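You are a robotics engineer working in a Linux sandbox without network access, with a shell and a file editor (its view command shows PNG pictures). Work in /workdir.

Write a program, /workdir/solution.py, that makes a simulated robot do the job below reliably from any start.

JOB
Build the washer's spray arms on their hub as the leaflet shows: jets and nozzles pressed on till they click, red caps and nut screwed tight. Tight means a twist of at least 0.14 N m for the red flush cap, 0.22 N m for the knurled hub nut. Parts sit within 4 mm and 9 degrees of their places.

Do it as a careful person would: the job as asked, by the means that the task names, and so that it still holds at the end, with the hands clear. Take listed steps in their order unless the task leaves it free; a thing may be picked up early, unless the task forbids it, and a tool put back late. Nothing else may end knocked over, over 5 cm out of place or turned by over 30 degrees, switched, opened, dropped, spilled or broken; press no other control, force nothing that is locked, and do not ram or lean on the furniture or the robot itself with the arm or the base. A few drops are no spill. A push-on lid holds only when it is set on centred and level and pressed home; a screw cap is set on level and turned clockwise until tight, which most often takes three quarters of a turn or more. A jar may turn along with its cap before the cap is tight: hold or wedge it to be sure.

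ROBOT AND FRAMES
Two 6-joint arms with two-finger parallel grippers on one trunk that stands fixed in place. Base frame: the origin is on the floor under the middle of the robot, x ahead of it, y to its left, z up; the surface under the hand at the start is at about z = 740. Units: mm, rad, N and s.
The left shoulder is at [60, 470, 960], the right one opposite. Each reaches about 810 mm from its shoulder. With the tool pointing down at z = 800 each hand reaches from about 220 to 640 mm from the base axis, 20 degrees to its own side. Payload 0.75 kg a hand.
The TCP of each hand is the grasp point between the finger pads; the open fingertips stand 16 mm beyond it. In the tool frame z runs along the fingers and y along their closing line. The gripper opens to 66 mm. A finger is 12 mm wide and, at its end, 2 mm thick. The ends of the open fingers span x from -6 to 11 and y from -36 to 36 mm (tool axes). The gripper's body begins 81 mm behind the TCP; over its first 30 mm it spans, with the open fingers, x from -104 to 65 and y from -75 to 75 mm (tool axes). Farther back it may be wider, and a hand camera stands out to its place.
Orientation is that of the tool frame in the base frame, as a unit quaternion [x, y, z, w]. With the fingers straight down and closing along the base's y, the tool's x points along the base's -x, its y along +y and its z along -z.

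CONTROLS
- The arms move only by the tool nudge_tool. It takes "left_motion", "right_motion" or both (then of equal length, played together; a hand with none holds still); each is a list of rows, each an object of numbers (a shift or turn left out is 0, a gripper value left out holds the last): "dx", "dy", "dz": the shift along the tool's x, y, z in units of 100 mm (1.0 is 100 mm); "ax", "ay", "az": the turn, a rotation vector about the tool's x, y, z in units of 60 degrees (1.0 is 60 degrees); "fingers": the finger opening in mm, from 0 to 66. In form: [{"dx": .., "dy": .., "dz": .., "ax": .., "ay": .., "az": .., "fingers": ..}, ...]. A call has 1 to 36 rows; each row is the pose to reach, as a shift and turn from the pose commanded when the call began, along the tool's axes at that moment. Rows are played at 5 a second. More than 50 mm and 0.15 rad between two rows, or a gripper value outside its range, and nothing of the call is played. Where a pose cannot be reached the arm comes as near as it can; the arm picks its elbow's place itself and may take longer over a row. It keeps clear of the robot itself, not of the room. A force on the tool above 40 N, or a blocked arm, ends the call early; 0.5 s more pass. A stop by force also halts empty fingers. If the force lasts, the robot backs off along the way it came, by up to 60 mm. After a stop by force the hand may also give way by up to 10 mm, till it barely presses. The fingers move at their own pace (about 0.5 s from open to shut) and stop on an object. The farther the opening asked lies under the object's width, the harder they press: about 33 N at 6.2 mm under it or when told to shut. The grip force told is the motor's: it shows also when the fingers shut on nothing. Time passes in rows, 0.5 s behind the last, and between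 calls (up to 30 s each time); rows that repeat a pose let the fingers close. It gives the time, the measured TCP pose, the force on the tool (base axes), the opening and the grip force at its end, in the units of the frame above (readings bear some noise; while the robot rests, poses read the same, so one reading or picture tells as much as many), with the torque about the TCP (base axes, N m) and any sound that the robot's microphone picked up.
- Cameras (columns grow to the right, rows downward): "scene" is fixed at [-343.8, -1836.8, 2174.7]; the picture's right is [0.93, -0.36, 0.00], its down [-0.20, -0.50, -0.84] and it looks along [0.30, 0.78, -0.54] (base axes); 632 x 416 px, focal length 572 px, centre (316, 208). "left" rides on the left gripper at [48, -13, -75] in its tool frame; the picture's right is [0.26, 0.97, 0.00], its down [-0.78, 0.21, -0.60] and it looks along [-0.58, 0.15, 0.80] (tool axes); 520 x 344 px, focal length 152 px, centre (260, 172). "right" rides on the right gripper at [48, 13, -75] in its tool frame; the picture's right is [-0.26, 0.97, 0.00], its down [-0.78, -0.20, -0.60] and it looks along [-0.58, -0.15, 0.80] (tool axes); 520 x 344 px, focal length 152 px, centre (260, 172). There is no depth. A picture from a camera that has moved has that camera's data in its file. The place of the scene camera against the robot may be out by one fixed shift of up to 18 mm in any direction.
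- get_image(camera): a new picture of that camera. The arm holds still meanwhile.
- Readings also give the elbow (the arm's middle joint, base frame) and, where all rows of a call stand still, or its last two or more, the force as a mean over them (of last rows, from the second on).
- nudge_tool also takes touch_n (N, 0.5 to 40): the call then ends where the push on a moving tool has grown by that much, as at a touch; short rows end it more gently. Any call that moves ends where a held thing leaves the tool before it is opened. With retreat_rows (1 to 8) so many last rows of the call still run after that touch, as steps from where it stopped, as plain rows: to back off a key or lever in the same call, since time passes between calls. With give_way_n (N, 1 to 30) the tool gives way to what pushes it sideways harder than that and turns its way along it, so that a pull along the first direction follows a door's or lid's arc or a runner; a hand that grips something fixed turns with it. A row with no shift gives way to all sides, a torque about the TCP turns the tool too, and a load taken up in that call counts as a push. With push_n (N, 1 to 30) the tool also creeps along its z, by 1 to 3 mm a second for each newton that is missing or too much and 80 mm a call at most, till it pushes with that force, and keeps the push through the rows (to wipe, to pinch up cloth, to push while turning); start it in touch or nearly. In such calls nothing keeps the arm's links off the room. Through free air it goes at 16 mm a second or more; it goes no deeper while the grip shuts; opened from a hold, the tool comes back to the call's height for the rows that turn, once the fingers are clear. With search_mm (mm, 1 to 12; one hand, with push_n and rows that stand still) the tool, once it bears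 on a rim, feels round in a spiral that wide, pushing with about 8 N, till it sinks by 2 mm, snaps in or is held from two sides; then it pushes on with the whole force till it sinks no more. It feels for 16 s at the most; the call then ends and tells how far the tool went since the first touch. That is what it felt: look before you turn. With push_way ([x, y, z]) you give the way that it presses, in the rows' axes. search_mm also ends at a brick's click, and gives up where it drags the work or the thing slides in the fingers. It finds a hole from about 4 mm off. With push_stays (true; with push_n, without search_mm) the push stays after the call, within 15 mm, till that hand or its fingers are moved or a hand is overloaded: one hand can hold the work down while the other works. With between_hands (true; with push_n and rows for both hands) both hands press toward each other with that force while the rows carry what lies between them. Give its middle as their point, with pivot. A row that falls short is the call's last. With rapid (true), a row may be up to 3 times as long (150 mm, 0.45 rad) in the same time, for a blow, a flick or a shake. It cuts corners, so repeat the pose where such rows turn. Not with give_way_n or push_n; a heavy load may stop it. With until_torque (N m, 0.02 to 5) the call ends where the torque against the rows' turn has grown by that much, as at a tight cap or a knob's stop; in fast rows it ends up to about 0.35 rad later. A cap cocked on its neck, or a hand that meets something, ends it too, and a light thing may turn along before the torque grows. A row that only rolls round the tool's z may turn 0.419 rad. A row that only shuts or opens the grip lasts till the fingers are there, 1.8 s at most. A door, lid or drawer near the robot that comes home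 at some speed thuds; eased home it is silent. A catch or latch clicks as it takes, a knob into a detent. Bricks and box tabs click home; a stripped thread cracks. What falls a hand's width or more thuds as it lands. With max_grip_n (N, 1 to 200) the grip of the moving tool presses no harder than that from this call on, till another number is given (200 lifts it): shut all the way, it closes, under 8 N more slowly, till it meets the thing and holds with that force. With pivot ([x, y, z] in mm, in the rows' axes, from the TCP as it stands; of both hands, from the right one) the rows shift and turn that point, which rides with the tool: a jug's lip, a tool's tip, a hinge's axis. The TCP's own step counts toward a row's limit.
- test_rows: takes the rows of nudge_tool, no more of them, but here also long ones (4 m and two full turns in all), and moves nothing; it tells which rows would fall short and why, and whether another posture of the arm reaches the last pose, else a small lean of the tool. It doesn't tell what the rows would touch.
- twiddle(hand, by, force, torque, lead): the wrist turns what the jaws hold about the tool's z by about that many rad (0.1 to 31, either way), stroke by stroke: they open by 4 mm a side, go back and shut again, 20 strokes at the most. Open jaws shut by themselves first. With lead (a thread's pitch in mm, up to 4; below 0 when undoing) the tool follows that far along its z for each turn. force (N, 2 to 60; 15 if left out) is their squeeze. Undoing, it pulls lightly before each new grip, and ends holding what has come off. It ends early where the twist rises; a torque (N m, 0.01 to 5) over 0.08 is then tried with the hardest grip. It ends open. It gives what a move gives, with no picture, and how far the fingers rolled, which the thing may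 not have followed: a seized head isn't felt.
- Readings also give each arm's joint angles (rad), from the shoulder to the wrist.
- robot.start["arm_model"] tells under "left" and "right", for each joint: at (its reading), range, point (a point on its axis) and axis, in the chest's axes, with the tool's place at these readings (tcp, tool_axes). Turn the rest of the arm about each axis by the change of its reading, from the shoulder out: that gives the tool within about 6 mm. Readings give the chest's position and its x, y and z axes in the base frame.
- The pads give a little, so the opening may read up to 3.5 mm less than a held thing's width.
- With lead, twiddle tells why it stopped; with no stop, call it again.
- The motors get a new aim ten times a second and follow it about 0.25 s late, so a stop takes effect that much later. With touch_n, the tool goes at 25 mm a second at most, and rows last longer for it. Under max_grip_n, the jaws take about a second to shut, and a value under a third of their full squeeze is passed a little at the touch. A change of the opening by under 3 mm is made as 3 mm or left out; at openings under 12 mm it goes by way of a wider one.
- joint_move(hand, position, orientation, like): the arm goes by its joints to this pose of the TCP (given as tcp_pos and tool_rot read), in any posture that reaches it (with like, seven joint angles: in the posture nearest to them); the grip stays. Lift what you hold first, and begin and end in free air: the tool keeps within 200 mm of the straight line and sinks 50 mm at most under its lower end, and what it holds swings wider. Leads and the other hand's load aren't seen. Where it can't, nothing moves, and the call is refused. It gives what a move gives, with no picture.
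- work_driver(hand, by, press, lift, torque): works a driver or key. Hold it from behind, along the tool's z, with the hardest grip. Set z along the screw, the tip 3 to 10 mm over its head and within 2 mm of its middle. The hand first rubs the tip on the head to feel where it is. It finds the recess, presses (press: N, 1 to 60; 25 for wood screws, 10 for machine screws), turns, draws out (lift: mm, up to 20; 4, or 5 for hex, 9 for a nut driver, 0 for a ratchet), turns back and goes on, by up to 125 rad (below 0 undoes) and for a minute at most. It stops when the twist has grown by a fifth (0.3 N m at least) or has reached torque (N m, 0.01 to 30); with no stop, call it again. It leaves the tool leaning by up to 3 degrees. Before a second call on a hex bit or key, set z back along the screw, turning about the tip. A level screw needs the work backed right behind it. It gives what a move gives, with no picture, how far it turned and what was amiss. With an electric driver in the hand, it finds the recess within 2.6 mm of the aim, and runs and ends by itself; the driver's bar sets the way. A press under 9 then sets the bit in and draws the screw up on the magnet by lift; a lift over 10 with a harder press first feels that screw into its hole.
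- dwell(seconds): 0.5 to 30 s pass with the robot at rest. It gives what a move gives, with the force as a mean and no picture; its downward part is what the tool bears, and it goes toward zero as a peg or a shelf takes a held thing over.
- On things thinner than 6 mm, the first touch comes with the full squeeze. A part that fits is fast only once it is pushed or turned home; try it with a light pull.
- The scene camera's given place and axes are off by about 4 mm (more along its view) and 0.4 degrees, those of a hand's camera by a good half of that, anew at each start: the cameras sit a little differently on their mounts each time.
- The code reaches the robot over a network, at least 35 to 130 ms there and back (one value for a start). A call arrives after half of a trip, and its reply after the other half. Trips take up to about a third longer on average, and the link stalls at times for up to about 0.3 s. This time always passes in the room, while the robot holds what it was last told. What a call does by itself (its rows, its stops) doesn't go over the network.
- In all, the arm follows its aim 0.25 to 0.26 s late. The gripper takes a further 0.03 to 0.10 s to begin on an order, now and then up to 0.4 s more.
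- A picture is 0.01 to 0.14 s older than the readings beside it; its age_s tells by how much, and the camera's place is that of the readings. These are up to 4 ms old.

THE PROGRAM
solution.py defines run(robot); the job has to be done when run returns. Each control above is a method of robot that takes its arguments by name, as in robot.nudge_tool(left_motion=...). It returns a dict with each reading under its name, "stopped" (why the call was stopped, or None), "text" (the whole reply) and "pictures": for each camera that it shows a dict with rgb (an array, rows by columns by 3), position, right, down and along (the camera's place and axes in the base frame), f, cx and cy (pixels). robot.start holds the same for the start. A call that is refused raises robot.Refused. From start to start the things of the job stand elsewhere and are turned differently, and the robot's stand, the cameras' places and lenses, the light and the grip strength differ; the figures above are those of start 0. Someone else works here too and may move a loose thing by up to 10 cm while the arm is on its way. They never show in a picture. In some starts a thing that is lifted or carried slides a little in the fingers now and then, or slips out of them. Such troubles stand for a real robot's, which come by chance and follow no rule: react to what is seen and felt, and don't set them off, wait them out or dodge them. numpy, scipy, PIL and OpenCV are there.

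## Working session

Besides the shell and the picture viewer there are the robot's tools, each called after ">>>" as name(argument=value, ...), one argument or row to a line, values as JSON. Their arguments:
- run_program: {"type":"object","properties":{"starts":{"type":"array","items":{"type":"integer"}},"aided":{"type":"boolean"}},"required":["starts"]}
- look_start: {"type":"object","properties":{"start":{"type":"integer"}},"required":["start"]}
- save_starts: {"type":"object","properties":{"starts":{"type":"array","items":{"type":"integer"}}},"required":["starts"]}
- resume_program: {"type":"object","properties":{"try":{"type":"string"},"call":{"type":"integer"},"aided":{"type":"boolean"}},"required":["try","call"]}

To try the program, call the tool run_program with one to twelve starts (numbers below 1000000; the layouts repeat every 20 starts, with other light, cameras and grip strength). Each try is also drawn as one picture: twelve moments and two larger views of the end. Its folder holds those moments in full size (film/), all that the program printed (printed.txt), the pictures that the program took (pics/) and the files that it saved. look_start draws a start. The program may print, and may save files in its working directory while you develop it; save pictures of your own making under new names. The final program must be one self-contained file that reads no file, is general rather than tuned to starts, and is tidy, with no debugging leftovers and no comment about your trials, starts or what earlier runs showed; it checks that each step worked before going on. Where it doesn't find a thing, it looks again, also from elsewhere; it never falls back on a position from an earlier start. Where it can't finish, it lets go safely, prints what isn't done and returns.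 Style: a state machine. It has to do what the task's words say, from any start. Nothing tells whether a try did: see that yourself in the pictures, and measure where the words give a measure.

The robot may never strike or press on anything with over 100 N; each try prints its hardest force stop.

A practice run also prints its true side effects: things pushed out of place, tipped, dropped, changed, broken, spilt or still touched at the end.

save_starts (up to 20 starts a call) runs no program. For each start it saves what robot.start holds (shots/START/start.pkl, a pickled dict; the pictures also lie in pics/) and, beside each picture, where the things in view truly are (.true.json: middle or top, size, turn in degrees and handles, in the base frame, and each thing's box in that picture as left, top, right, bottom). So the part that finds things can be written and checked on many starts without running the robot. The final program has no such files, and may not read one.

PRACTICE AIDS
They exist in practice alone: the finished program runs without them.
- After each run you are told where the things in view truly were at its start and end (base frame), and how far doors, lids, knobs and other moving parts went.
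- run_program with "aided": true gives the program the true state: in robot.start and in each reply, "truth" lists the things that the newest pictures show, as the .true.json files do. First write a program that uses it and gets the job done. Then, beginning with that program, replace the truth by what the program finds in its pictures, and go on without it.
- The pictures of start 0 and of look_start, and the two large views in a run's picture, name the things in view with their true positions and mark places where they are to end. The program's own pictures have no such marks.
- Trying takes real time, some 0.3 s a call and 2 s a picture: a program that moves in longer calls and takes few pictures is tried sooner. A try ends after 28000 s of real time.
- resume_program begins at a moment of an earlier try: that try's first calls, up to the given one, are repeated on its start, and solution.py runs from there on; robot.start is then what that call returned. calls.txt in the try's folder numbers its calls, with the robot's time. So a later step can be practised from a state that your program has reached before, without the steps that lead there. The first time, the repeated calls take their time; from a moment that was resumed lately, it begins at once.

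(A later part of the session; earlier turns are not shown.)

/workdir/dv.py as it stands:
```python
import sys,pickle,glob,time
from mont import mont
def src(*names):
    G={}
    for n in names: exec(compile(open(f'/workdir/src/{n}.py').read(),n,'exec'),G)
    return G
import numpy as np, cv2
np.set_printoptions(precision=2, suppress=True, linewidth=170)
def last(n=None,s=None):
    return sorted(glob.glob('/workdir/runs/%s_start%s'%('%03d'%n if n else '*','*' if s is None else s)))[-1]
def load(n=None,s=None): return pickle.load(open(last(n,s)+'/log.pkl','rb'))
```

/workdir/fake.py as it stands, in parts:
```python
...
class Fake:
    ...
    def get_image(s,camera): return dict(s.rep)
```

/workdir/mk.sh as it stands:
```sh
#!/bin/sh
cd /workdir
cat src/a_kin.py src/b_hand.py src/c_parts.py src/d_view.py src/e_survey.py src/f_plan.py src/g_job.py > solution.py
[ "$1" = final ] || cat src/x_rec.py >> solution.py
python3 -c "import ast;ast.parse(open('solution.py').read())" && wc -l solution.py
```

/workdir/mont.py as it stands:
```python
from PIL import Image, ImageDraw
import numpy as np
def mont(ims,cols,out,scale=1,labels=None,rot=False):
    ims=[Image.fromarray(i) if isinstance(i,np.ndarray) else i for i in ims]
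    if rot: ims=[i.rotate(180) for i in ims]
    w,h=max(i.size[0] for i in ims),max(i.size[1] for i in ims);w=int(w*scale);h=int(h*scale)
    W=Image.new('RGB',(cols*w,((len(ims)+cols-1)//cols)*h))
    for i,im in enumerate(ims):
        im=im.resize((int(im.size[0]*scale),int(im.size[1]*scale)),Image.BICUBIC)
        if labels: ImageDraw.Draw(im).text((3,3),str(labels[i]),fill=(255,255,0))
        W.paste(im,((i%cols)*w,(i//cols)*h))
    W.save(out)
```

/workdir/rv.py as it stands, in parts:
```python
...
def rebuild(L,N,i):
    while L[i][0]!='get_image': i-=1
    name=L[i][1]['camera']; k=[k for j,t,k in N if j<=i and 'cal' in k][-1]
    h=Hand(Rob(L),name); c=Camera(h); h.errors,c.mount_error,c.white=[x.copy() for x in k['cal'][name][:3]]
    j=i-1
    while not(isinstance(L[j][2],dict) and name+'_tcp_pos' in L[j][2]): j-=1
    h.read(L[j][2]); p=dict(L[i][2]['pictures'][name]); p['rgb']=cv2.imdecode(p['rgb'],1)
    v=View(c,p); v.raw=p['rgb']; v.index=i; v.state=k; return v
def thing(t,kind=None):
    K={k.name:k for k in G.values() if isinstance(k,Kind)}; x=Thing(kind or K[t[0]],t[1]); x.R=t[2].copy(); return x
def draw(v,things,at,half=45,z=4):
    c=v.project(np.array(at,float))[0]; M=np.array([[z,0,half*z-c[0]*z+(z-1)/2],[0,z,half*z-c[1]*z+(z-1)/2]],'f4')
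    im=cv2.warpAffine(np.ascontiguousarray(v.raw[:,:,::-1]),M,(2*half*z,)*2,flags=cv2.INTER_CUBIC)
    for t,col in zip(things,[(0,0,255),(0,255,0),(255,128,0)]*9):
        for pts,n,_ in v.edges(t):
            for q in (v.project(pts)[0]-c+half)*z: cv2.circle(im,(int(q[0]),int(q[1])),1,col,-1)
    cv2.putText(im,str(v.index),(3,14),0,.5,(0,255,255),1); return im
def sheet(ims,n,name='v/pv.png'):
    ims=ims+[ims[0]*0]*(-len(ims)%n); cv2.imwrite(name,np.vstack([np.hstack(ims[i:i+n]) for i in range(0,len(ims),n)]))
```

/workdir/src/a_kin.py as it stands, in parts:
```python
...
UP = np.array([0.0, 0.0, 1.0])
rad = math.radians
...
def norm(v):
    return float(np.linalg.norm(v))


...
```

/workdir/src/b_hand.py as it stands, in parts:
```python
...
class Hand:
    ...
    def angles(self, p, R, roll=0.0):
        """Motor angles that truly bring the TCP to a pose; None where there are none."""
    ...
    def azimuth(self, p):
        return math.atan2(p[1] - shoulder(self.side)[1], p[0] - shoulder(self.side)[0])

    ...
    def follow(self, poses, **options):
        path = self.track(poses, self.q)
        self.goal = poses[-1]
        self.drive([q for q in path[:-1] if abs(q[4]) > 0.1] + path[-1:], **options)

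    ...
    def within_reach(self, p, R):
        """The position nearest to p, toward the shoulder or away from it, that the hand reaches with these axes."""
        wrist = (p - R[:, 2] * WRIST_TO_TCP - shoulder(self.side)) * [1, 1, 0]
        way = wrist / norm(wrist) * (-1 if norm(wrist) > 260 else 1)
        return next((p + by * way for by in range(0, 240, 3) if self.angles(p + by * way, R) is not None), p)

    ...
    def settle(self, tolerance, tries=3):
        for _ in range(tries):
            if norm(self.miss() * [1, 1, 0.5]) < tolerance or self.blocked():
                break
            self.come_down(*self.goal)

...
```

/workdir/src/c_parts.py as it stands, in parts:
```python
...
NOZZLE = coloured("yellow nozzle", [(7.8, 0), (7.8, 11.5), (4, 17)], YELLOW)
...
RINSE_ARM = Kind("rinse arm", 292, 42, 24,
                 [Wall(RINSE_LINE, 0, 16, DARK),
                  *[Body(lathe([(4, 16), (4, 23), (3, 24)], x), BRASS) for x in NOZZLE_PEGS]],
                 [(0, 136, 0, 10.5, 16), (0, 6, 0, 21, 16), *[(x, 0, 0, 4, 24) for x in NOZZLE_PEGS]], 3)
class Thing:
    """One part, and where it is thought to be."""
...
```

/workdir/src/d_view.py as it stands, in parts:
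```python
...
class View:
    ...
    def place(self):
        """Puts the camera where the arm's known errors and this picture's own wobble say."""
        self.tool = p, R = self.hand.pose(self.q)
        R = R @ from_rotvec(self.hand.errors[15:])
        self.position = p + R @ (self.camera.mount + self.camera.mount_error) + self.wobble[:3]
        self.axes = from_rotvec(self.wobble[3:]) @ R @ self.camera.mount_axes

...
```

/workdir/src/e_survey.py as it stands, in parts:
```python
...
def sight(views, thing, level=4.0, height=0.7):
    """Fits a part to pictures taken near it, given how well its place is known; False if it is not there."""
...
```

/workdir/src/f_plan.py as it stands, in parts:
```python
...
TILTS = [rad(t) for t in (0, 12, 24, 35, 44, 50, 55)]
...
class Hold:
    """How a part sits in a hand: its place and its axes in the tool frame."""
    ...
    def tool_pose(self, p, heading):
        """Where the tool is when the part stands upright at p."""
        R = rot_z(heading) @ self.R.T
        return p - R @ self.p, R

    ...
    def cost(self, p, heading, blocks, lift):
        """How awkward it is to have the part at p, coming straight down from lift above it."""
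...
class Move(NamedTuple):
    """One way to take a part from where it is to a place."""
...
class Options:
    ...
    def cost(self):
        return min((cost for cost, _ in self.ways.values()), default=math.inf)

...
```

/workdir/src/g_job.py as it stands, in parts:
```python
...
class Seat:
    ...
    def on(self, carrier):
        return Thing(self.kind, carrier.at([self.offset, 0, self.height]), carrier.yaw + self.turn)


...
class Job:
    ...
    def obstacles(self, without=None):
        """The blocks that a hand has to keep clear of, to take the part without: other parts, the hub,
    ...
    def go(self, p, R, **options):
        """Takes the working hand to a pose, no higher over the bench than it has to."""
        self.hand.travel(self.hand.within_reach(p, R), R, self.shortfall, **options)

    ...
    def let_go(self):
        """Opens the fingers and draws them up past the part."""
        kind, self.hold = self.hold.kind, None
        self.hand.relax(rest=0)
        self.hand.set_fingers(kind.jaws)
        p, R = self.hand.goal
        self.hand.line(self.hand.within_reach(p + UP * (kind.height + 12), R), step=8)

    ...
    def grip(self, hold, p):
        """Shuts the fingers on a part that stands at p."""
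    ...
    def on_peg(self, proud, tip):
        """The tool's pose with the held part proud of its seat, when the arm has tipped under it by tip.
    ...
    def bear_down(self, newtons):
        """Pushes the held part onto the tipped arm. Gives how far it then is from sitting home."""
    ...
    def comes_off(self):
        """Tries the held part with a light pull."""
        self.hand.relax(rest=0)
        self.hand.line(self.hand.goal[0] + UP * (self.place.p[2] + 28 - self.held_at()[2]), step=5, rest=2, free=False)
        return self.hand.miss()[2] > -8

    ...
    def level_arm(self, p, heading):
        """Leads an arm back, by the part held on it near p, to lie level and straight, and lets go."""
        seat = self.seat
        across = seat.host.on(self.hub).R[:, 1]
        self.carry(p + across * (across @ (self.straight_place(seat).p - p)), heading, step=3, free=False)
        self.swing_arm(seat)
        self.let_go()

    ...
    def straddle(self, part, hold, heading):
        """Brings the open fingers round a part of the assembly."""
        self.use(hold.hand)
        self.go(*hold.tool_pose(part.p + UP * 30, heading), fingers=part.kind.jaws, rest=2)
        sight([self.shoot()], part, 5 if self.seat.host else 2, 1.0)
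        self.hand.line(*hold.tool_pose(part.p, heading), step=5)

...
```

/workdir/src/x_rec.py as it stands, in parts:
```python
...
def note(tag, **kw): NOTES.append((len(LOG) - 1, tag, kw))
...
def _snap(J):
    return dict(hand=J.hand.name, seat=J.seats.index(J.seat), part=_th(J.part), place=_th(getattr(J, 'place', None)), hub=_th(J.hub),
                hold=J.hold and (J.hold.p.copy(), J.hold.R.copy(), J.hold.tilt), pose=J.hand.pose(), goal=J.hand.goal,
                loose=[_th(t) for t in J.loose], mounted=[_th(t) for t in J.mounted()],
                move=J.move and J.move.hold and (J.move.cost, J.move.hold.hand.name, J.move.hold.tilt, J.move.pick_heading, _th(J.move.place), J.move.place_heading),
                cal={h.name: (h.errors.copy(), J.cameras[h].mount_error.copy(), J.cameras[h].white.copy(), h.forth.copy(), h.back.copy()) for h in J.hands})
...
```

```bash
cd /workdir && cat pr.py; cat ed.py; cat tilts.py; cat rv.py; python3 pr.py 33 3 | cut -c1-260
```

```text
# presses: pr.py run start...
from dv import *
for s in sys.argv[2:]:
    L,N=load(int(sys.argv[1]),int(s)); cur=None
    for i,tag,k in N:
        if tag=='>set_on':
            cur=[]; hold=k['hold']; place=k['place'][1]; hub=k['hub'][1]; h=k['hand']; u=(place-hub)*[1,1,0]; r=np.linalg.norm(u); u/=r; v=np.cross([0,0,1],u)
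            tip=min((np.array(x)-hold[0])@hold[1][:,2] for x in [(8.6,0,16),(-1,0,16)])
            head='%s:%d %s %s r%.0f t%.0f g%.0f tip%.0f|'%(s,i,k['part'][0][0],h[0],r,np.degrees(hold[2]),next(L[j][2][h+'_finger_force'] for j in range(i,0,-1) if isinstance(L[j][2],dict) and h+'_finger_force' in L[j][2]),tip)
        elif tag=='drive' and cur is not None:
            p,R=k['pose']; d=p+R@hold[0]-place; heard=L[i][2].get('heard','') if isinstance(L[i][2],dict) else ''
            if k['push'] is None and not any('N' in c for c in cur): cur=cur[-1:]+['(%.1f,%.1f,%.1f)'%(d@u,d@v,d[2])]
            elif k['push'] is not None:
                n=np.linalg.norm(k['push'])
                if n<5 and cur[-1][:2]=='4N': cur.pop()
                cur.append('%.0fN%.1f%s'%(n,d[2],'*' if heard else '')); last_d=d
        elif cur is not None and tag in('>level_arm','!press','!set_on'): print(head,' '.join(cur),'end(%.1f,%.1f)'%(last_d@u,last_d@v),'FAIL'*(tag[0]=='!')); cur=None
import sys
def sub(path, old, new, count=1):
    s=open(path).read()
    assert s.count(old)>=1, (path, 'missing', old[:60])
    assert count!=1 or s.count(old)==1, (path, 'ambiguous', old[:60])
    open(path,'w').write(s.replace(old,new))
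def between(path, a, b, new):
    s=open(path).read(); i=s.index(a); j=s.index(b,i+1)
    open(path,'w').write(s[:i]+new+s[j:])
B,C,D,E,F,G=['/workdir/src/%s.py'%n for n in 'b_hand c_parts d_view e_survey f_plan g_job'.split()]
# tilt of each nozzle at its check picture, with press details
from dv import *
from scipy.spatial.transform import Rotation as Rot
for s in sys.argv[2:]:
    L,N=load(int(sys.argv[1]),int(s))
    for n,(i,tag,k) in enumerate(N):
        if tag=='<check' and 'nozzle' in k['part'][0]:
            t=[t for t in L[i][2].get('truth',[]) if 'nozzle' in t['name'] and np.linalg.norm((np.array(t['centre'])-k['part'][1])[:2])<14]
            if not t: continue
            n0=max(m for m in range(n) if N[m][1]=='>set_on'); k0=N[n0][2]; hold=k0['hold']; place=k0['place'][1]; hub=k0['hub'][1]
            u=(place-hub)*[1,1,0]; r=np.linalg.norm(u); u/=r; v=np.cross([0,0,1],u); out=[]
            dr=[x[2] for x in N[n0:n] if x[1]=='drive']; last=max(j for j,d in enumerate(dr) if d['push'] is not None)
            for d in dr[last:last+3]:
                p,R=d['pose']; e=p+R@hold[0]-place; z=(R@hold[1])[:,2]
                out.append('(%4.1f,%4.1f,%5.1f|%4.1f,%4.1f)'%(e@u,e@v,e[2],np.degrees(z@u),np.degrees(z@v)))
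            print('%2s %4d r%4.0f t%2.0f %2.0fN TILT %2d'%(s,i,r*np.sign(u[0]),np.degrees(hold[2]),np.linalg.norm(dr[last]['push']),t[0]['tilt']),*out)
# rebuild views from a log
from dv import *
G=src('a_kin','b_hand','c_parts','d_view','e_survey','f_plan'); globals().update({k:v for k,v in G.items() if not k.startswith('__')})
class Rob:
    def __init__(s,L): s.start=L[0][2]
def rebuild(L,N,i):
    while L[i][0]!='get_image': i-=1
    name=L[i][1]['camera']; k=[k for j,t,k in N if j<=i and 'cal' in k][-1]
    h=Hand(Rob(L),name); c=Camera(h); h.errors,c.mount_error,c.white=[x.copy() for x in k['cal'][name][:3]]
    j=i-1
    while not(isinstance(L[j][2],dict) and name+'_tcp_pos' in L[j][2]): j-=1
    h.read(L[j][2]); p=dict(L[i][2]['pictures'][name]); p['rgb']=cv2.imdecode(p['rgb'],1)
    v=View(c,p); v.raw=p['rgb']; v.index=i; v.state=k; return v
def thing(t,kind=None):
    K={k.name:k for k in G.values() if isinstance(k,Kind)}; x=Thing(kind or K[t[0]],t[1]); x.R=t[2].copy(); return x
def draw(v,things,at,half=45,z=4):
    c=v.project(np.array(at,float))[0]; M=np.array([[z,0,half*z-c[0]*z+(z-1)/2],[0,z,half*z-c[1]*z+(z-1)/2]],'f4')
    im=cv2.warpAffine(np.ascontiguousarray(v.raw[:,:,::-1]),M,(2*half*z,)*2,flags=cv2.INTER_CUBIC)
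    for t,col in zip(things,[(0,0,255),(0,255,0),(255,128,0)]*9):
        for pts,n,_ in v.edges(t):
            for q in (v.project(pts)[0]-c+half)*z: cv2.circle(im,(int(q[0]),int(q[1])),1,col,-1)
    cv2.putText(im,str(v.index),(3,14),0,.5,(0,255,255),1); return im
def sheet(ims,n,name='v/pv.png'):
    ims=ims+[ims[0]*0]*(-len(ims)%n); cv2.imwrite(name,np.vstack([np.hstack(ims[i:i+n]) for i in range(0,len(ims),n)]))
3:185 b l r50 t12 g33 tip4| (0.2,-2.8,1.6) 4N0.6 8N0.2 12N-1.0* end(0.8,-1.4) 
3:228 b r r51 t12 g33 tip5| (0.6,2.0,0.6) 4N-0.2 8N-0.4 12N-0.5 16N-1.4* end(1.3,1.6) 
3:255 b l r95 t24 g33 tip3| (0.6,-2.2,-1.3) 4N-2.2 8N-2.7 12N-3.8* end(0.2,-0.4) 
3:281 b l r95 t35 g33 tip6| (0.6,0.9,0.2) 4N-1.3 8N-1.6 12N-2.0 16N-3.6* end(0.5,-1.6) 
3:309 r l r151 t0 g32 tip5| (2.5,-5.0,-0.2) 4N-0.8 end(2.4,-4.0) 
3:494 r r r153 t0 g33 tip4| (1.8,8.6,-1.4) 4N-1.5 end(1.8,7.3) 
3:706 y r r130 t50 g33 tip5| (1.3,2.7,-2.1) 4N-4.1 8N-9.3 12N-15.5* end(-1.4,-1.2) 
3:734 y r r90 t44 g34 tip6| (-5.7,5.0,-2.1) 4N-3.7 8N-4.7 12N-7.3 16N-8.0 19N-8.5 22N-8.9 end(-6.9,5.0) FAIL
3:750 y r r88 t44 g33 tip6| (0.1,5.8,2.8) 4N2.4 8N1.8 12N-1.2 16N-4.2 19N-11.5 22N-16.6 end(-2.1,-2.9) FAIL
3:820 y r r90 t50 g33 tip5| (1.1,1.5,2.1) 4N1.5 8N0.9 12N-1.5 16N-4.1 19N-6.8 22N-15.6 end(0.3,-2.9) FAIL
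3:854 y r r88 t55 g33 tip6| (2.3,0.4,2.4) 4N-0.3 8N-1.4 12N-8.5* end(1.0,-2.1) 
3:931 y r r49 t50 g33 tip5| (3.5,2.4,6.1) 4N5.4 8N5.2 12N4.4 16N-0.9 19N-1.4 22N-3.9 end(1.5,0.6) FAIL
3:946 y r r49 t50 g33 tip2| (2.2,1.3,7.6) 4N7.7 end(1.9,0.6) FAIL
3:959 y r r49 t50 g33 tip2| (1.7,0.9,4.0) 4N3.5 8N2.0 12N0.5 16N-0.2 19N-1.3 22N-3.0 end(1.8,1.7) FAIL
3:990 y r r48 t55 g33 tip5| (2.8,-2.6,4.3) 4N2.8 8N1.8 12N-0.1 16N-4.1* end(2.3,-2.8) 
3:1019 y r r51 t12 g33 tip3| (-0.3,0.2,3.4) 4N2.4 8N1.6 12N-1.0 16N-5.3* end(-0.8,1.3) 
3:1065 y r r91 t24 g33 tip3| (-1.1,-3.4,2.2) 4N1.4 8N0.4 12N-1.9 16N-15.5 19N-16.7 22N-17.1 end(-2.0,3.4) FAIL
3:1080 y r r91 t24 g32 tip5| (-0.2,-0.8,-6.4) 4N-10.8 8N-13.8 12N-16.9 16N-16.7 19N-17.5 22N-17.9 end(-3.0,4.4) FAIL
3:1126 y r r89 t35 g33 tip9| (-1.2,-1.1,-0.8) 4N-1.7 8N-3.3 12N-5.3 16N-10.2 19N-19.9 22N-20.9 end(-2.4,4.9) FAIL
3:1168 y r r92 t44 g34 tip4| (-0.5,-2.1,0.2) 4N-0.9 8N-2.2 12N-5.6 16N-12.7 19N-16.5 22N-18.0* end(8.9,-6.6) FAIL
```

```bash
cd /workdir && cat /tmp/x1.py /tmp/x2.py; cat dv.py jb.py; ls runs | tail -40; df -h /workdir | tail -1
```

```text
def hook(J):
    def slide_on():
        self=J
        seat, hand, heading = self.seat, self.hand, self.move.place_heading
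        def rep(tag):
            print(tag, (self.held_at()-self.place.p).round(1), hand.force.round(0), hand.torque.round(2), hand.heard[-40:])
        for turn, push in ((0,0),(0,10),(10,0),(20,0),(45,0),(45,4),(80,4)):
            for step in SEARCH_STEPS:
                hand.come_down(*self.hold.tool_pose(self.place.p+[*step,6.5], heading), 14, rest=2, free=False)
                if (self.held_at()-self.place.p)[2]<10: break
            rep('down')
            at=self.held_at()
            if push:
                self.carry(at-2*UP, heading, push=-push*UP, rest=2, free=False); rep('push')
            if turn:
                hand.follow([self.hold.tool_pose(at-1*UP, heading-rad(t)) for t in np.arange(5,turn+1,5)], rest=2, free=False, push=-push*UP); rep('turned')
            off=self.comes_off(); rep('pulled')
            print('turn',turn,'push',push,'comes off',off)
            if not off:
                hand.relax()
                hand.follow([self.hold.tool_pose(at, heading-rad(t)) for t in np.arange(turn,-21,-5)], rest=2, free=False); rep('turned back')
                off=self.comes_off(); rep('pulled'); print('after turning back',off)
                if not off: break
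            self.carry(self.place.p+UP*22, heading)
            self.look_at_load()
        return None
    J.slide_on=slide_on

def hook(J):
    def peek(tag):
        r=J.robot.get_image(camera=J.hand.name); note('peek',what=tag,**_snap(J))
        T=r['truth']; n=[t for t in T if 'nozzle' in t['name'] and np.linalg.norm((np.array(t['centre'])-J.place.p)[:2])<18]; a=[t for t in T if 'rinse' in t['name']]
        print(J.seats.index(J.seat),tag,n and (n[0]['centre'],n[0]['tilt']),'arm',a and (a[0]['tilt'],a[0]['centre']),J.hold and (J.held_at()-J.place.p).round(1),J.hand.force.round(0))
    def before(name):
        f=getattr(J,name)
        @functools.wraps(f)
        def g(*a,**k):
            if J.seat.kind is NOZZLE and J.move.place.p[2]>800: peek('before '+name)
            return f(*a,**k)
        setattr(J,name,g)
    for n in ('set_on','press','level_arm','let_go','check'): before(n)
    for s in J.seats[-2:]: s.done=True
import sys,pickle,glob,time
from mont import mont
def src(*names):
    G={}
    for n in names: exec(compile(open(f'/workdir/src/{n}.py').read(),n,'exec'),G)
    return G
import numpy as np, cv2
np.set_printoptions(precision=2, suppress=True, linewidth=170)
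def last(n=None,s=None):
    return sorted(glob.glob('/workdir/runs/%s_start%s'%('%03d'%n if n else '*','*' if s is None else s)))[-1]
def load(n=None,s=None): return pickle.load(open(last(n,s)+'/log.pkl','rb'))
# rebuild a Job from a log snapshot
from dv import *
G=src('a_kin','b_hand','c_parts','d_view','e_survey','f_plan','g_job'); globals().update({k:v for k,v in G.items() if not k.startswith('__')})
KK={k.name:k for k in G.values() if isinstance(k,Kind)}
def thing(t):
    x=Thing(KK[t[0]],t[1]); x.R=t[2].copy(); return x
class Rob:
    def __init__(s,L): s.start=L[0][2]
def job_at(L,N,i,tag='>choose'):
    k=[k for j,t,k in N if j<=i and t==tag][-1]; J=Job(Rob(L)); J.hub=thing(k['hub']); J.loose=[thing(t) for t in k['loose']]
    for s,t in zip(J.seats,k['mounted']): s.part=thing(t); s.done=True
    for h in J.hands: h.errors=k['cal'][h.name][0]
    J.hand=[h for h in J.hands if h.name==k['hand']][0]; J.seat=J.seats[k['seat']]; return J
027_start0
027_start1
027_start3
027_start5
028_start0
028_start1
028_start3
028_start5
029_start0
029_start1
029_start10
029_start15
029_start2
029_start5
029_start6
029_start9
030_start6
031_start0
031_start1
031_start10
031_start15
031_start2
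031_start5
031_start6
031_start9
032_start6
033_start11
033_start12
033_start13
033_start14
033_start16
033_start17
033_start18
033_start19
033_start3
033_start4
033_start7
033_start8
034_start4
035_start14
/dev/vda        252G  4.8G   77G   6% /
```

```bash
cd /workdir && python3 pr.py 33 4 7 8 12 13 14 16 17 18 19 | grep ' y ' | cut -c1-200; python3 tilts.py 33 4 7 8 12 13 14 16 17 18 19 | sort -k7 -n | awk '{print}' | grep -v 'TILT  [0-2] '
```

```text
4:705 y r r129 t44 g33 tip5| (1.7,0.9,-4.5) 4N-5.2 8N-9.4 12N-16.6* end(-0.2,-1.0) 
4:732 y l r88 t35 g33 tip4| (0.9,-1.3,0.3) 4N-0.1 8N-3.9 12N-8.8* end(0.3,-1.0) 
4:760 y r r49 t35 g32 tip6| (1.7,-0.3,3.0) 4N2.5 8N0.7 12N-3.8* end(0.9,-0.7) 
4:788 y r r51 t12 g34 tip5| (0.3,-0.2,3.4) 4N2.7 8N1.5 12N-0.5 16N-5.0* end(-0.3,0.6) 
4:814 y r r90 t12 g33 tip4| (-0.0,-1.6,1.4) 4N0.6 8N-1.1 12N-7.8* end(0.4,0.6) 
4:842 y r r131 t44 g33 tip5| (-0.3,-2.4,-2.1) 4N-5.2 8N-7.9 12N-13.5* end(0.2,1.9) 
7:683 y l r129 t35 g33 tip5| (1.4,-1.8,-4.3) 4N-6.7 8N-9.7 12N-15.1* end(0.8,-0.3) 
7:712 y l r89 t24 g33 tip5| (1.2,-1.0,-0.6) 4N-1.1 8N-4.6 12N-9.9* end(1.2,-0.6) 
7:737 y l r49 t12 g33 tip4| (1.3,-0.1,4.3) 4N3.5 8N2.8 12N0.7 16N-3.5* end(0.7,0.2) 
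7:762 y l r51 t0 g33 tip6| (0.2,0.1,4.1) 4N2.4 8N1.0 12N-1.0 16N-4.6* end(-0.5,-0.2) 
7:788 y l r91 t12 g34 tip3| (-0.1,0.5,-1.1) 4N-1.5 8N-4.0 12N-9.1* end(-0.5,-1.1) 
7:816 y r r130 t24 g33 tip4| (-2.8,-0.6,-0.3) 4N-1.0 end(-3.1,1.2) FAIL
7:828 y r r131 t24 g32 tip4| (-3.1,-1.6,-0.9) 4N-4.7 8N-8.0 12N-13.7* end(-0.2,-0.3) 
8:767 y r r128 t35 g22 tip6| (0.7,1.5,-3.9) 4N-4.6 8N-9.5 12N-16.1* end(-0.2,-0.0) 
8:791 y r r88 t35 g21 tip6| (-0.5,3.6,2.0) 4N2.1 8N-0.1 12N-3.4 16N-15.5* end(-1.9,-2.6) 
8:818 y r r49 t24 g22 tip5| (1.6,-0.8,4.2) 4N3.7 8N2.1 12N-2.5* end(0.5,-1.2) 
8:845 y r r51 t0 g22 tip4| (0.4,-0.5,3.2) 4N2.1 8N0.5 12N-1.2 16N-5.6* end(-1.0,-0.2) 
8:870 y r r91 t12 g22 tip4| (-2.4,-0.9,0.4) 4N-0.2 8N-1.4 12N-6.9 16N-11.9* end(-0.8,-0.8) 
8:896 y r r131 t12 g22 tip4| (-0.6,-3.2,-2.0) 4N-4.4 8N-7.6 12N-14.2* end(-0.3,0.9) 
12:828 y r r130 t35 g33 tip6| (1.1,1.8,-6.2) 4N-7.6 8N-12.7 12N-17.0* end(-0.1,0.7) 
12:854 y r r89 t35 g34 tip5| (1.3,-0.1,-0.4) 4N-1.3 8N-4.6 12N-9.8* end(1.1,-0.3) 
12:880 y r r49 t24 g33 tip5| (1.7,0.2,3.6) 4N3.2 8N2.5 12N-0.2 16N-4.0* end(1.4,1.0) 
12:905 y r r50 t0 g33 tip4| (1.0,-1.5,3.7) 4N2.7 8N0.7 12N-4.3* end(0.7,-0.8) 
12:934 y r r91 t0 g33 tip5| (0.9,-0.9,0.9) 4N0.3 8N-0.7 12N-6.3 16N-11.2* end(0.0,3.4) 
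12:962 y l r131 t12 g33 tip5| (-0.1,2.5,-1.7) 4N-6.0 8N-9.5 12N-14.9* end(-0.8,0.8) 
13:783 y r r129 t24 g24 tip7| (1.2,1.9,-3.8) 4N-3.8 8N-9.2 12N-14.1* end(0.1,0.3) 
13:808 y r r89 t24 g24 tip4| (0.8,-1.9,-1.2) 4N-1.7 8N-4.6 12N-9.4* end(0.4,-2.4) 
13:832 y r r50 t12 g24 tip4| (1.1,-1.0,4.0) 4N4.0 8N2.4 12N-2.8* end(0.6,-1.1) 
13:859 y r r51 t0 g24 tip4| (-0.6,0.2,3.2) 4N2.1 8N1.3 12N-0.6 16N-5.3* end(-1.4,0.9) 
13:884 y r r90 t0 g24 tip5| (-0.1,-3.3,-2.1) 4N-2.2 8N-4.2 12N-9.6* end(0.6,-1.3) 
13:910 y r r130 t24 g24 tip4| (-0.7,-0.4,-6.0) 4N-6.6 8N-8.4 12N-12.9* end(-0.3,2.8) 
14:715 y r r130 t44 g22 tip4| (2.0,0.9,-3.9) 4N-4.4 8N-9.4 12N-16.7* end(0.2,-0.6) 
14:741 y r r89 t35 g22 tip5| (1.8,0.4,0.3) 4N-0.6 8N-4.0 12N-9.3* end(1.1,-0.1) 
14:766 y r r49 t35 g22 tip4| (1.6,1.1,4.4) 4N4.1 8N2.1 12N-2.6* end(0.8,0.8) 
14:790 y r r51 t12 g22 tip4| (-0.2,-0.8,4.0) 4N3.2 8N1.0 12N-0.3 16N-4.5* end(-0.8,0.2) 
14:818 y r r91 t24 g22 tip6| (-0.6,-1.1,-0.3) 4N-0.9 8N-2.9 12N-6.7 16N-14.1* end(-0.2,2.3) 
14:845 y r r130 t44 g22 tip5| (-0.9,-0.9,-4.3) 4N-5.8 8N-7.4 12N-12.7* end(-0.0,1.0) 
16:751 y r r130 t50 g33 tip5| (1.9,2.5,-1.9) 4N-6.0 8N-9.5 12N-15.6* end(-0.2,-0.2) 
16:781 y l r89 t35 g33 tip6| (2.1,-1.1,0.0) 4N-0.5 8N-3.7 12N-9.6* end(1.5,0.0) 
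16:810 y r r49 t35 g33 tip6| (1.5,0.5,4.1) 4N3.3 8N2.5 12N-0.1 16N-3.8* end(1.2,-0.2) 
16:838 y l r51 t12 g33 tip5| (-0.6,-1.8,4.3) 4N4.2 8N2.3 12N-0.3 16N-4.6* end(-1.6,-2.8) 
16:866 y l r91 t12 g33 tip4| (-1.0,1.0,0.0) 4N-0.5 8N-4.0 12N-9.3* end(-1.7,-0.3) 
16:893 y r r130 t0 g33 tip5| (-1.4,-1.6,-1.9) 4N-3.1 8N-6.4 12N-13.0* end(0.0,-1.6) 
17:715 y l r129 t35 g23 tip3| (0.5,-0.1,-5.3) 4N-7.8 8N-13.9* end(0.6,-0.4) 
17:741 y r r89 t50 g23 tip4| (1.2,3.2,1.9) 4N0.6 8N-2.5 12N-7.5* end(-0.4,0.4) 
17:767 y l r49 t24 g23 tip4| (1.0,-0.8,3.7) 4N3.4 8N1.0 12N0.3 16N-3.7* end(0.6,-0.2) 
17:798 y r r51 t24 g23 tip5| (-3.0,0.1,6.1) 4N5.5 8N5.2 12N4.3 16N3.6 end(-2.3,2.8) FAIL
17:811 y r r51 t24 g23 tip5| (-2.1,-1.6,5.7) 4N4.6 8N4.2 12N3.9 16N-4.8 19N-8.8 22N-9.3 end(1.5,1.3) FAIL
17:845 y r r50 t35 g23 tip4| (0.7,-3.0,6.9) 4N4.6 8N3.0 12N1.0 16N-2.8* end(1.0,0.1) 
17:872 y r r90 t24 g23 tip5| (1.6,-1.9,2.6) 4N1.7 8N1.6 12N0.2 16N-3.2 19N-12.9* end(1.7,5.9) 
17:901 y r r130 t24 g23 tip6| (-1.5,3.5,-4.1) 4N-6.3 8N-8.9 12N-14.8* end(1.0,3.5) 
18:749 y l r129 t50 g25 tip4| (0.9,-1.2,-2.8) 4N-5.4 8N-8.9 12N-15.6* end(0.0,-0.0) 
18:795 y l r89 t44 g25 tip5| (1.4,-1.3,0.9) 4N0.3 8N-3.3 12N-8.9* end(-0.5,-0.3) 
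18:845 y l r50 t35 g25 tip4| (1.5,-0.7,3.9) 4N3.7 8N2.2 12N1.0 16N-3.9* end(-0.2,0.1) 
18:874 y r r50 t35 g25 tip5| (-0.2,-2.8,4.1) 4N4.3 8N2.8 12N-0.1 16N-5.3* end(0.2,2.1) 
18:899 y r r91 t24 g25 tip5| (-0.2,-1.0,0.4) 4N-0.3 8N-1.6 12N-9.9* end(-0.3,2.2) 
18:926 y r r130 t44 g25 tip2| (-3.5,-0.9,-2.7) 4N-6.8 8N-10.3 12N-15.6* end(-0.3,1.3) 
19:673 y l r129 t24 g33 tip5| (1.0,0.9,-4.8) 4N-8.0 8N-10.6 12N-15.7* end(0.6,0.9) 
19:700 y r r88 t44 g33 tip5| (2.5,2.2,1.5) 4N0.8 8N0.0 12N-8.0* end(0.2,-1.3) 
19:727 y l r50 t12 g33 tip5| (1.3,-1.3,5.3) 4N5.2 8N3.7 12N-1.5* end(0.5,-0.7) 
19:754 y r r51 t24 g33 tip5| (0.4,-1.5,4.4) 4N4.1 8N3.0 12N1.2 16N-3.2* end(-0.0,-0.0) 
19:779 y r r91 t12 g33 tip5| (0.6,-1.3,0.3) 4N-0.2 8N-1.1 12N-7.4* end(0.3,0.4) 
19:803 y r r131 t12 g33 tip4| (0.8,-1.8,-3.8) 4N-5.6 8N-9.1 12N-14.3* end(0.1,0.1) 
 8  881 r -91 t12 16N TILT  4 (-0.8,-0.8,-11.9| 6.7,-0.2) (-0.8,-0.5, -0.3|-0.1, 0.0) (-0.8,-0.5, -0.3|-0.2, 0.0)
12  891 r  49 t24 16N TILT  4 ( 1.4, 1.0, -4.0| 6.9, 0.3) ( 1.0, 1.2, -0.1|-0.2,-0.2) ( 1.5, 1.8, -0.1|-0.4,-0.3)
13  793 r 129 t24 12N TILT  7 ( 0.1, 0.3,-14.1| 7.1, 0.6) (-0.2, 2.8, -2.3| 0.3, 0.1) (-0.3, 2.7, -2.7| 0.2, 0.1)
13  818 r  89 t24 12N TILT  5 ( 0.4,-2.4, -9.4| 7.1, 0.0) ( 0.5,-1.3, -0.6| 0.3, 0.2) ( 0.1,-1.1, -0.7| 0.4, 0.2)
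14  751 r  89 t35 12N TILT  3 ( 1.1,-0.1, -9.3| 7.1, 0.2) ( 1.1,-0.6, -1.1| 0.1,-0.0) ( 1.1,-0.9, -1.9| 0.3,-0.3)
14  829 r -91 t24 16N TILT  8 (-0.2, 2.3,-14.1| 6.6,-0.5) (-0.1, 2.9, -2.3|-0.1,-0.4) (-0.1, 2.9, -2.3|-0.1,-0.4)
16  821 r  49 t35 16N TILT  3 ( 1.2,-0.2, -3.8| 6.7, 0.3) ( 0.8, 2.6, -0.5|-0.0, 0.0) ( 0.6, 3.4, -0.4|-0.0,-0.1)
16  849 r -51 t12 16N TILT  3 (-1.6,-2.8, -4.6| 7.1,-0.4) (-1.4,-3.1,  0.2| 0.4, 0.0) (-1.8,-2.5,  0.5| 0.5,-0.1)
17  778 r  49 t24 16N TILT  3 ( 0.6,-0.2, -3.7| 6.7,-0.5) (-0.1,-0.9,  0.4|-0.1,-0.1) ( 0.4,-1.6, -0.1|-0.3, 0.1)
17  884 r -90 t24 19N TILT 11 ( 1.7, 5.9,-12.9| 6.5,-0.7) ( 2.0, 2.5, -0.6| 0.1,-0.4) ( 2.0, 2.6, -0.5| 0.1,-0.5)
19  789 r -91 t12 12N TILT  4 ( 0.3, 0.4, -7.4| 6.7,-0.4) (-0.6,-0.2,  0.8| 0.3,-0.2) (-0.2, 0.4,  0.7| 0.1,-0.3)
 4  852 r-131 t44 12N TILT  3 ( 0.2, 1.9,-13.5| 6.8,-0.6) ( 0.8, 1.7, -0.8|-0.1, 0.2) (-0.0, 1.5, -0.0| 0.1, 0.4)
17  911 r-130 t24 12N TILT  4 ( 1.0, 3.5,-14.8| 6.7, 0.2) ( 0.6, 0.8,  1.1| 0.1, 0.3) ( 0.6, 0.5,  1.3| 0.0, 0.4)
 8  906 r-131 t12 12N TILT  5 (-0.3, 0.9,-14.2| 6.3,-0.3) (-0.1,-1.0, -0.2| 0.1,-0.2) (-0.2,-0.9, -0.2| 0.0,-0.2)
14  855 r-130 t44 12N TILT  5 (-0.0, 1.0,-12.7| 6.7,-0.3) (-0.1, 2.9, -0.9|-0.1,-0.1) (-0.1, 2.9, -0.7|-0.2, 0.0)
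 7  773 r -51 t 0 16N TILT  4 (-0.5,-0.2, -4.6| 6.9, 0.1) (-1.0, 0.6,  0.3| 0.3,-0.3) (-0.9, 0.6,  0.4| 0.3,-0.3)
```

```bash
cd /workdir && cat > /tmp/x3.py <<'EOF'

def hook(J):
    def peek(tag, seat):
        r=J.robot.get_image(camera=J.hand.name); note('peek',what=tag,**_snap(J))
        T=r['truth']; n=[t for t in T if 'nozzle' in t['name'] and np.linalg.norm((np.array(t['centre'])-seat.part.p)[:2])<18]; a=[t for t in T if 'rinse' in t['name']]
        print(J.seats.index(seat),tag,n and (n[0]['centre'],n[0]['tilt']),'arm',a and (a[0]['tilt'],a[0]['yaw']),J.hand.force.round(0),J.hand.heard[-40:])
    def exp():
        for seat in J.seats[10:15]:
            J.seat=seat; p=seat.part.p
            hand=J.hand
            for tilt,swing in ((30,-45),(30,0),(30,45),(45,45),(45,-45)):
                P,R=Hold(hand,NOZZLE,rad(tilt)).tool_pose(p+UP*42,hand.azimuth(p)+rad(swing))
                if hand.angles(hand.within_reach(P,R),R) is None: print('no',tilt,swing); continue
                J.go(P,R,fingers=66,rest=2); peek('view %d %d'%(tilt,swing),seat)
        seat=J.seat=J.seats[14]; part=J.part=seat.part
        blocks=J.obstacles(part)
        plans=[(Hold(h,NOZZLE,t).cost(part.p,HEAD+s+d,blocks,30)+abs(d)*6,h.name,t,HEAD+s+d) for h in J.hands for t in TILTS for s in (math.pi/2,-math.pi/2) for d in (0,.3,-.3,.6,-.6)]
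        c,hn,t,heading=min(plans); print(c,hn,t,heading)
        hand=[h for h in J.hands if h.name==hn][0]
        hold=Hold(hand,NOZZLE,t)
        J.straddle(part,hold,heading); hand.settle(1.6); peek('straddled',seat)
        J.grip(hold,part.p); peek('gripped',seat)
        J.let_go(); peek('let go',seat)
        J.straddle(part,hold,heading); hand.settle(1.6)
        J.grip(hold,part.p)
        J.move=Move(0,hold,heading,None,heading); J.local=Thing(RINSE_ARM,seat.host.part.p,seat.host.part.yaw); J.local.p=J.local.p+part.p-seat.on(J.local).p; J.place=seat.on(J.local)
        hand.follow([J.on_peg(0,tip) for tip in np.linspace(0,.12,5)[1:]],rest=2,free=False)
        for n in (4,8,12): print(J.bear_down(n))
        peek('pressed',seat)
        J.level_arm(J.place.p,heading); peek('let go',seat)
        J.straddle(part,hold,heading); hand.settle(1.6)
        J.grip(hold,part.p)
        print(J.comes_off()); peek('pulled',seat)
        return None
    J.survey=exp
EOF
python3 - <<'EOF'
from dv import *
L,N=load(33,17)
k=[k for i,t,k in N if t=='>set_on' and i==872][0]; print(k['move'][1:4],k['move'][5],k['place'][1],k['hub'][1])
open('/tmp/x3.py','a').write('HEAD=%f\n'%k['move'][5])
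EOF
python3 mkres.py 33 17 15 /tmp/x3.py
```

```text
('right', 0.4188790204786391, 1.3742712805316817) 1.0226942893270163 [380.33  54.2  845.8 ] [470.53  52.34 740.  ]
1766 solution.py
resume try=033_start17 call=884
```

>>> resume_program(
  try="033_start17",
  call=884,
  aided=true,
)

```text
start 17: the program ran to its end; ended at 1659 s after 91 calls; force stops 0; side effects: rinse nozzle is still touched; picture: runs/036_start17/film.png
truly, at the start (base frame, mm): grey wash arm middle [506.0, 331.0, 756.0], turned 8.0 degrees; black rinse arm middle [431.0, -178.0, 752.0], turned 1.0 degrees; green spacer middle [369.0, 23.0, 753.0], turned 82.0 degrees; white thrust ring middle [601.0, 12.0, 744.0], turned -55.0 degrees; white thrust ring middle [489.0, -105.0, 744.0], turned -108.0 degrees; blue jet middle [443.0, 461.0, 749.0], turned 109.0 degrees; blue jet middle [406.0, 212.0, 749.0], turned -9.0 degrees; blue jet middle [541.0, 164.0, 749.0], turned 24.0 degrees; blue jet middle [587.0, 182.0, 749.0], turned 111.0 degrees; red flush cap middle [497.0, 244.0, 748.0], turned -27.0 degrees; red flush cap middle [316.0, 487.0, 748.0], turned 86.0 degrees; yellow nozzle middle [672.0, -247.0, 748.0], turned 59.0 degrees; yellow nozzle middle [529.0, -54.0, 748.0], turned 84.0 degrees; yellow nozzle middle [440.0, -294.0, 748.0], turned 2.0 degrees; yellow nozzle middle [504.0, -373.0, 748.0], turned -53.0 degrees; yellow nozzle middle [431.0, -401.0, 748.0], turned 54.0 degrees
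truly, at the end (base frame, mm): grey wash arm middle [470.0, 50.0, 795.0], turned -90.0 degrees; black rinse arm middle [470.0, 50.0, 841.0], turned -180.0 degrees; white thrust ring middle [287.0, 170.0, 744.0], turned -98.0 degrees; blue jet middle [470.0, 100.0, 812.0], turned 37.0 degrees; blue jet middle [470.0, 0.0, 812.0], turned 37.0 degrees; blue jet middle [470.0, -45.0, 812.0], turned 85.0 degrees; blue jet middle [471.0, 145.0, 812.0], turned 101.0 degrees; red flush cap middle [470.0, -103.0, 811.0], turned 5.0 degrees; red flush cap middle [471.0, 203.0, 811.0], turned 48.0 degrees; yellow nozzle middle [381.0, 52.0, 882.0], turned 129.0 degrees; yellow nozzle middle [420.0, 50.0, 854.0], turned -50.0 degrees; yellow nozzle middle [575.0, -60.0, 748.0], turned -54.0 degrees; knurled hub nut middle [297.0, 52.0, 748.0], turned -121.0 degrees; red clip middle [400.0, -565.0, 752.0], turned -90.0 degrees; blue stacking post middle [470.0, -570.0, 775.0], turned -90.0 degrees; green divider middle [465.0, -636.0, 776.0], turned 0.0 degrees
10 view 30 -45 ([600.0, 47.0, 854.0], 0) arm (0, 178.0) [-3. -4.  0.] 
10 view 30 0 ([600.0, 47.0, 854.0], 0) arm (0, 178.0) [10. 11. -1.] 
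10 view 30 45 ([600.0, 47.0, 854.0], 0) arm (0, 178.0) [-3. -2. -1.] 
10 view 45 45 ([600.0, 47.0, 854.0], 0) arm (0, 178.0) [-4. -2.  1.] 
10 view 45 -45 ([600.0, 47.0, 854.0], 0) arm (0, 178.0) [-4. -6.  1.] 
11 view 30 -45 [] arm (0, 178.0) [ 8. 11. -1.] 
11 view 30 0 [] arm (0, 178.0) [-5. -5.  0.] 
11 view 30 45 ([560.0, 48.0, 854.0], 1) arm (0, 178.0) [-4. -3. -2.] 
11 view 45 45 ([560.0, 48.0, 854.0], 1) arm (0, 178.0) [-5. -4.  1.] 
11 view 45 -45 [] arm (0, 178.0) [1. 0. 1.] 
12 view 30 -45 ([520.0, 49.0, 854.0], 2) arm (0, 178.0) [ 2.  4. -2.] 
12 view 30 0 ([520.0, 49.0, 854.0], 2) arm (0, 178.0) [-3. -2. -0.] 
12 view 30 45 ([520.0, 49.0, 854.0], 2) arm (0, 178.0) [11. 11. -1.] 
12 view 45 45 ([520.0, 49.0, 854.0], 2) arm (0, 178.0) [-2. -2.  1.] 
12 view 45 -45 ([520.0, 49.0, 854.0], 2) arm (0, 178.0) [ -7. -11.   0.] 
13 view 30 -45 ([420.0, 52.0, 854.0], 2) arm (0, 178.0) [ 5.  9. -1.] 
13 view 30 0 ([420.0, 52.0, 854.0], 2) arm (0, 178.0) [ 6. 10. -1.] 
13 view 30 45 ([420.0, 52.0, 854.0], 2) arm (0, 178.0) [-7. -8. -1.] 
13 view 45 45 ([420.0, 52.0, 854.0], 2) arm (0, 178.0) [ 8.  9. -2.] 
13 view 45 -45 ([420.0, 52.0, 854.0], 2) arm (0, 178.0) [-3. -7.  1.] 
14 view 30 -45 ([379.0, 52.0, 855.0], 11) arm (0, 178.0) [-0.  1. -3.] 
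14 view 30 0 ([379.0, 52.0, 855.0], 11) arm (0, 178.0) [ 5.  9. -1.] 
14 view 30 45 ([379.0, 52.0, 855.0], 11) arm (0, 178.0) [-7. -7. -0.] 
14 view 45 45 ([379.0, 52.0, 855.0], 11) arm (0, 178.0) [ 7.  8. -1.] 
14 view 45 -45 ([379.0, 52.0, 855.0], 11) arm (0, 178.0) [-3. -8.  1.] 
0.7998502400812688 left 0.0 -0.5481023267948966
14 straddled ([379.0, 52.0, 855.0], 11) arm (0, 178.0) [ 0. -0.  2.] 
14 gripped ([380.0, 53.0, 852.0], 2) arm (2, 178.0) [-2.  2. -0.] 
14 let go ([380.0, 52.0, 854.0], 1) arm (0, 179.0) [ 1. -2. -3.] 
[ 0.03 -1.24  3.84]
[ 0.1  -1.76  2.02]
[ 0.28 -2.18 -0.38]
14 pressed ([379.0, 50.0, 845.0], 7) arm (6, 180.0) [-1. -3. 10.] 
14 let go ([380.0, 50.0, 853.0], 1) arm (0, -180.0) [ 1. -1. -4.] 
True
14 pulled ([381.0, 52.0, 882.0], 1) arm (0, -180.0) [ 0. -1. -3.] pop
Not done: yellow nozzle, white ring, hub nut
```

```bash
cd /workdir && cat > /tmp/l1.py <<'EOF'
import sys; sys.path.insert(0,'/workdir')
from rv import *
L,N=load(36,17)
pk=[(i,k) for i,t,k in N if t=='peek' and k['what'].startswith('view')]
ims=[]
for i,k in pk:
    v=rebuild(L,N,i); t=thing(k['mounted'][k['seat']])
    sight([v],t,3,2)
    ims.append(draw(v,[],t.p+[0,0,8],half=22,z=6))
sheet(ims,5)
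EOF
python3 /tmp/l1.py
```

```text
(no output)
```

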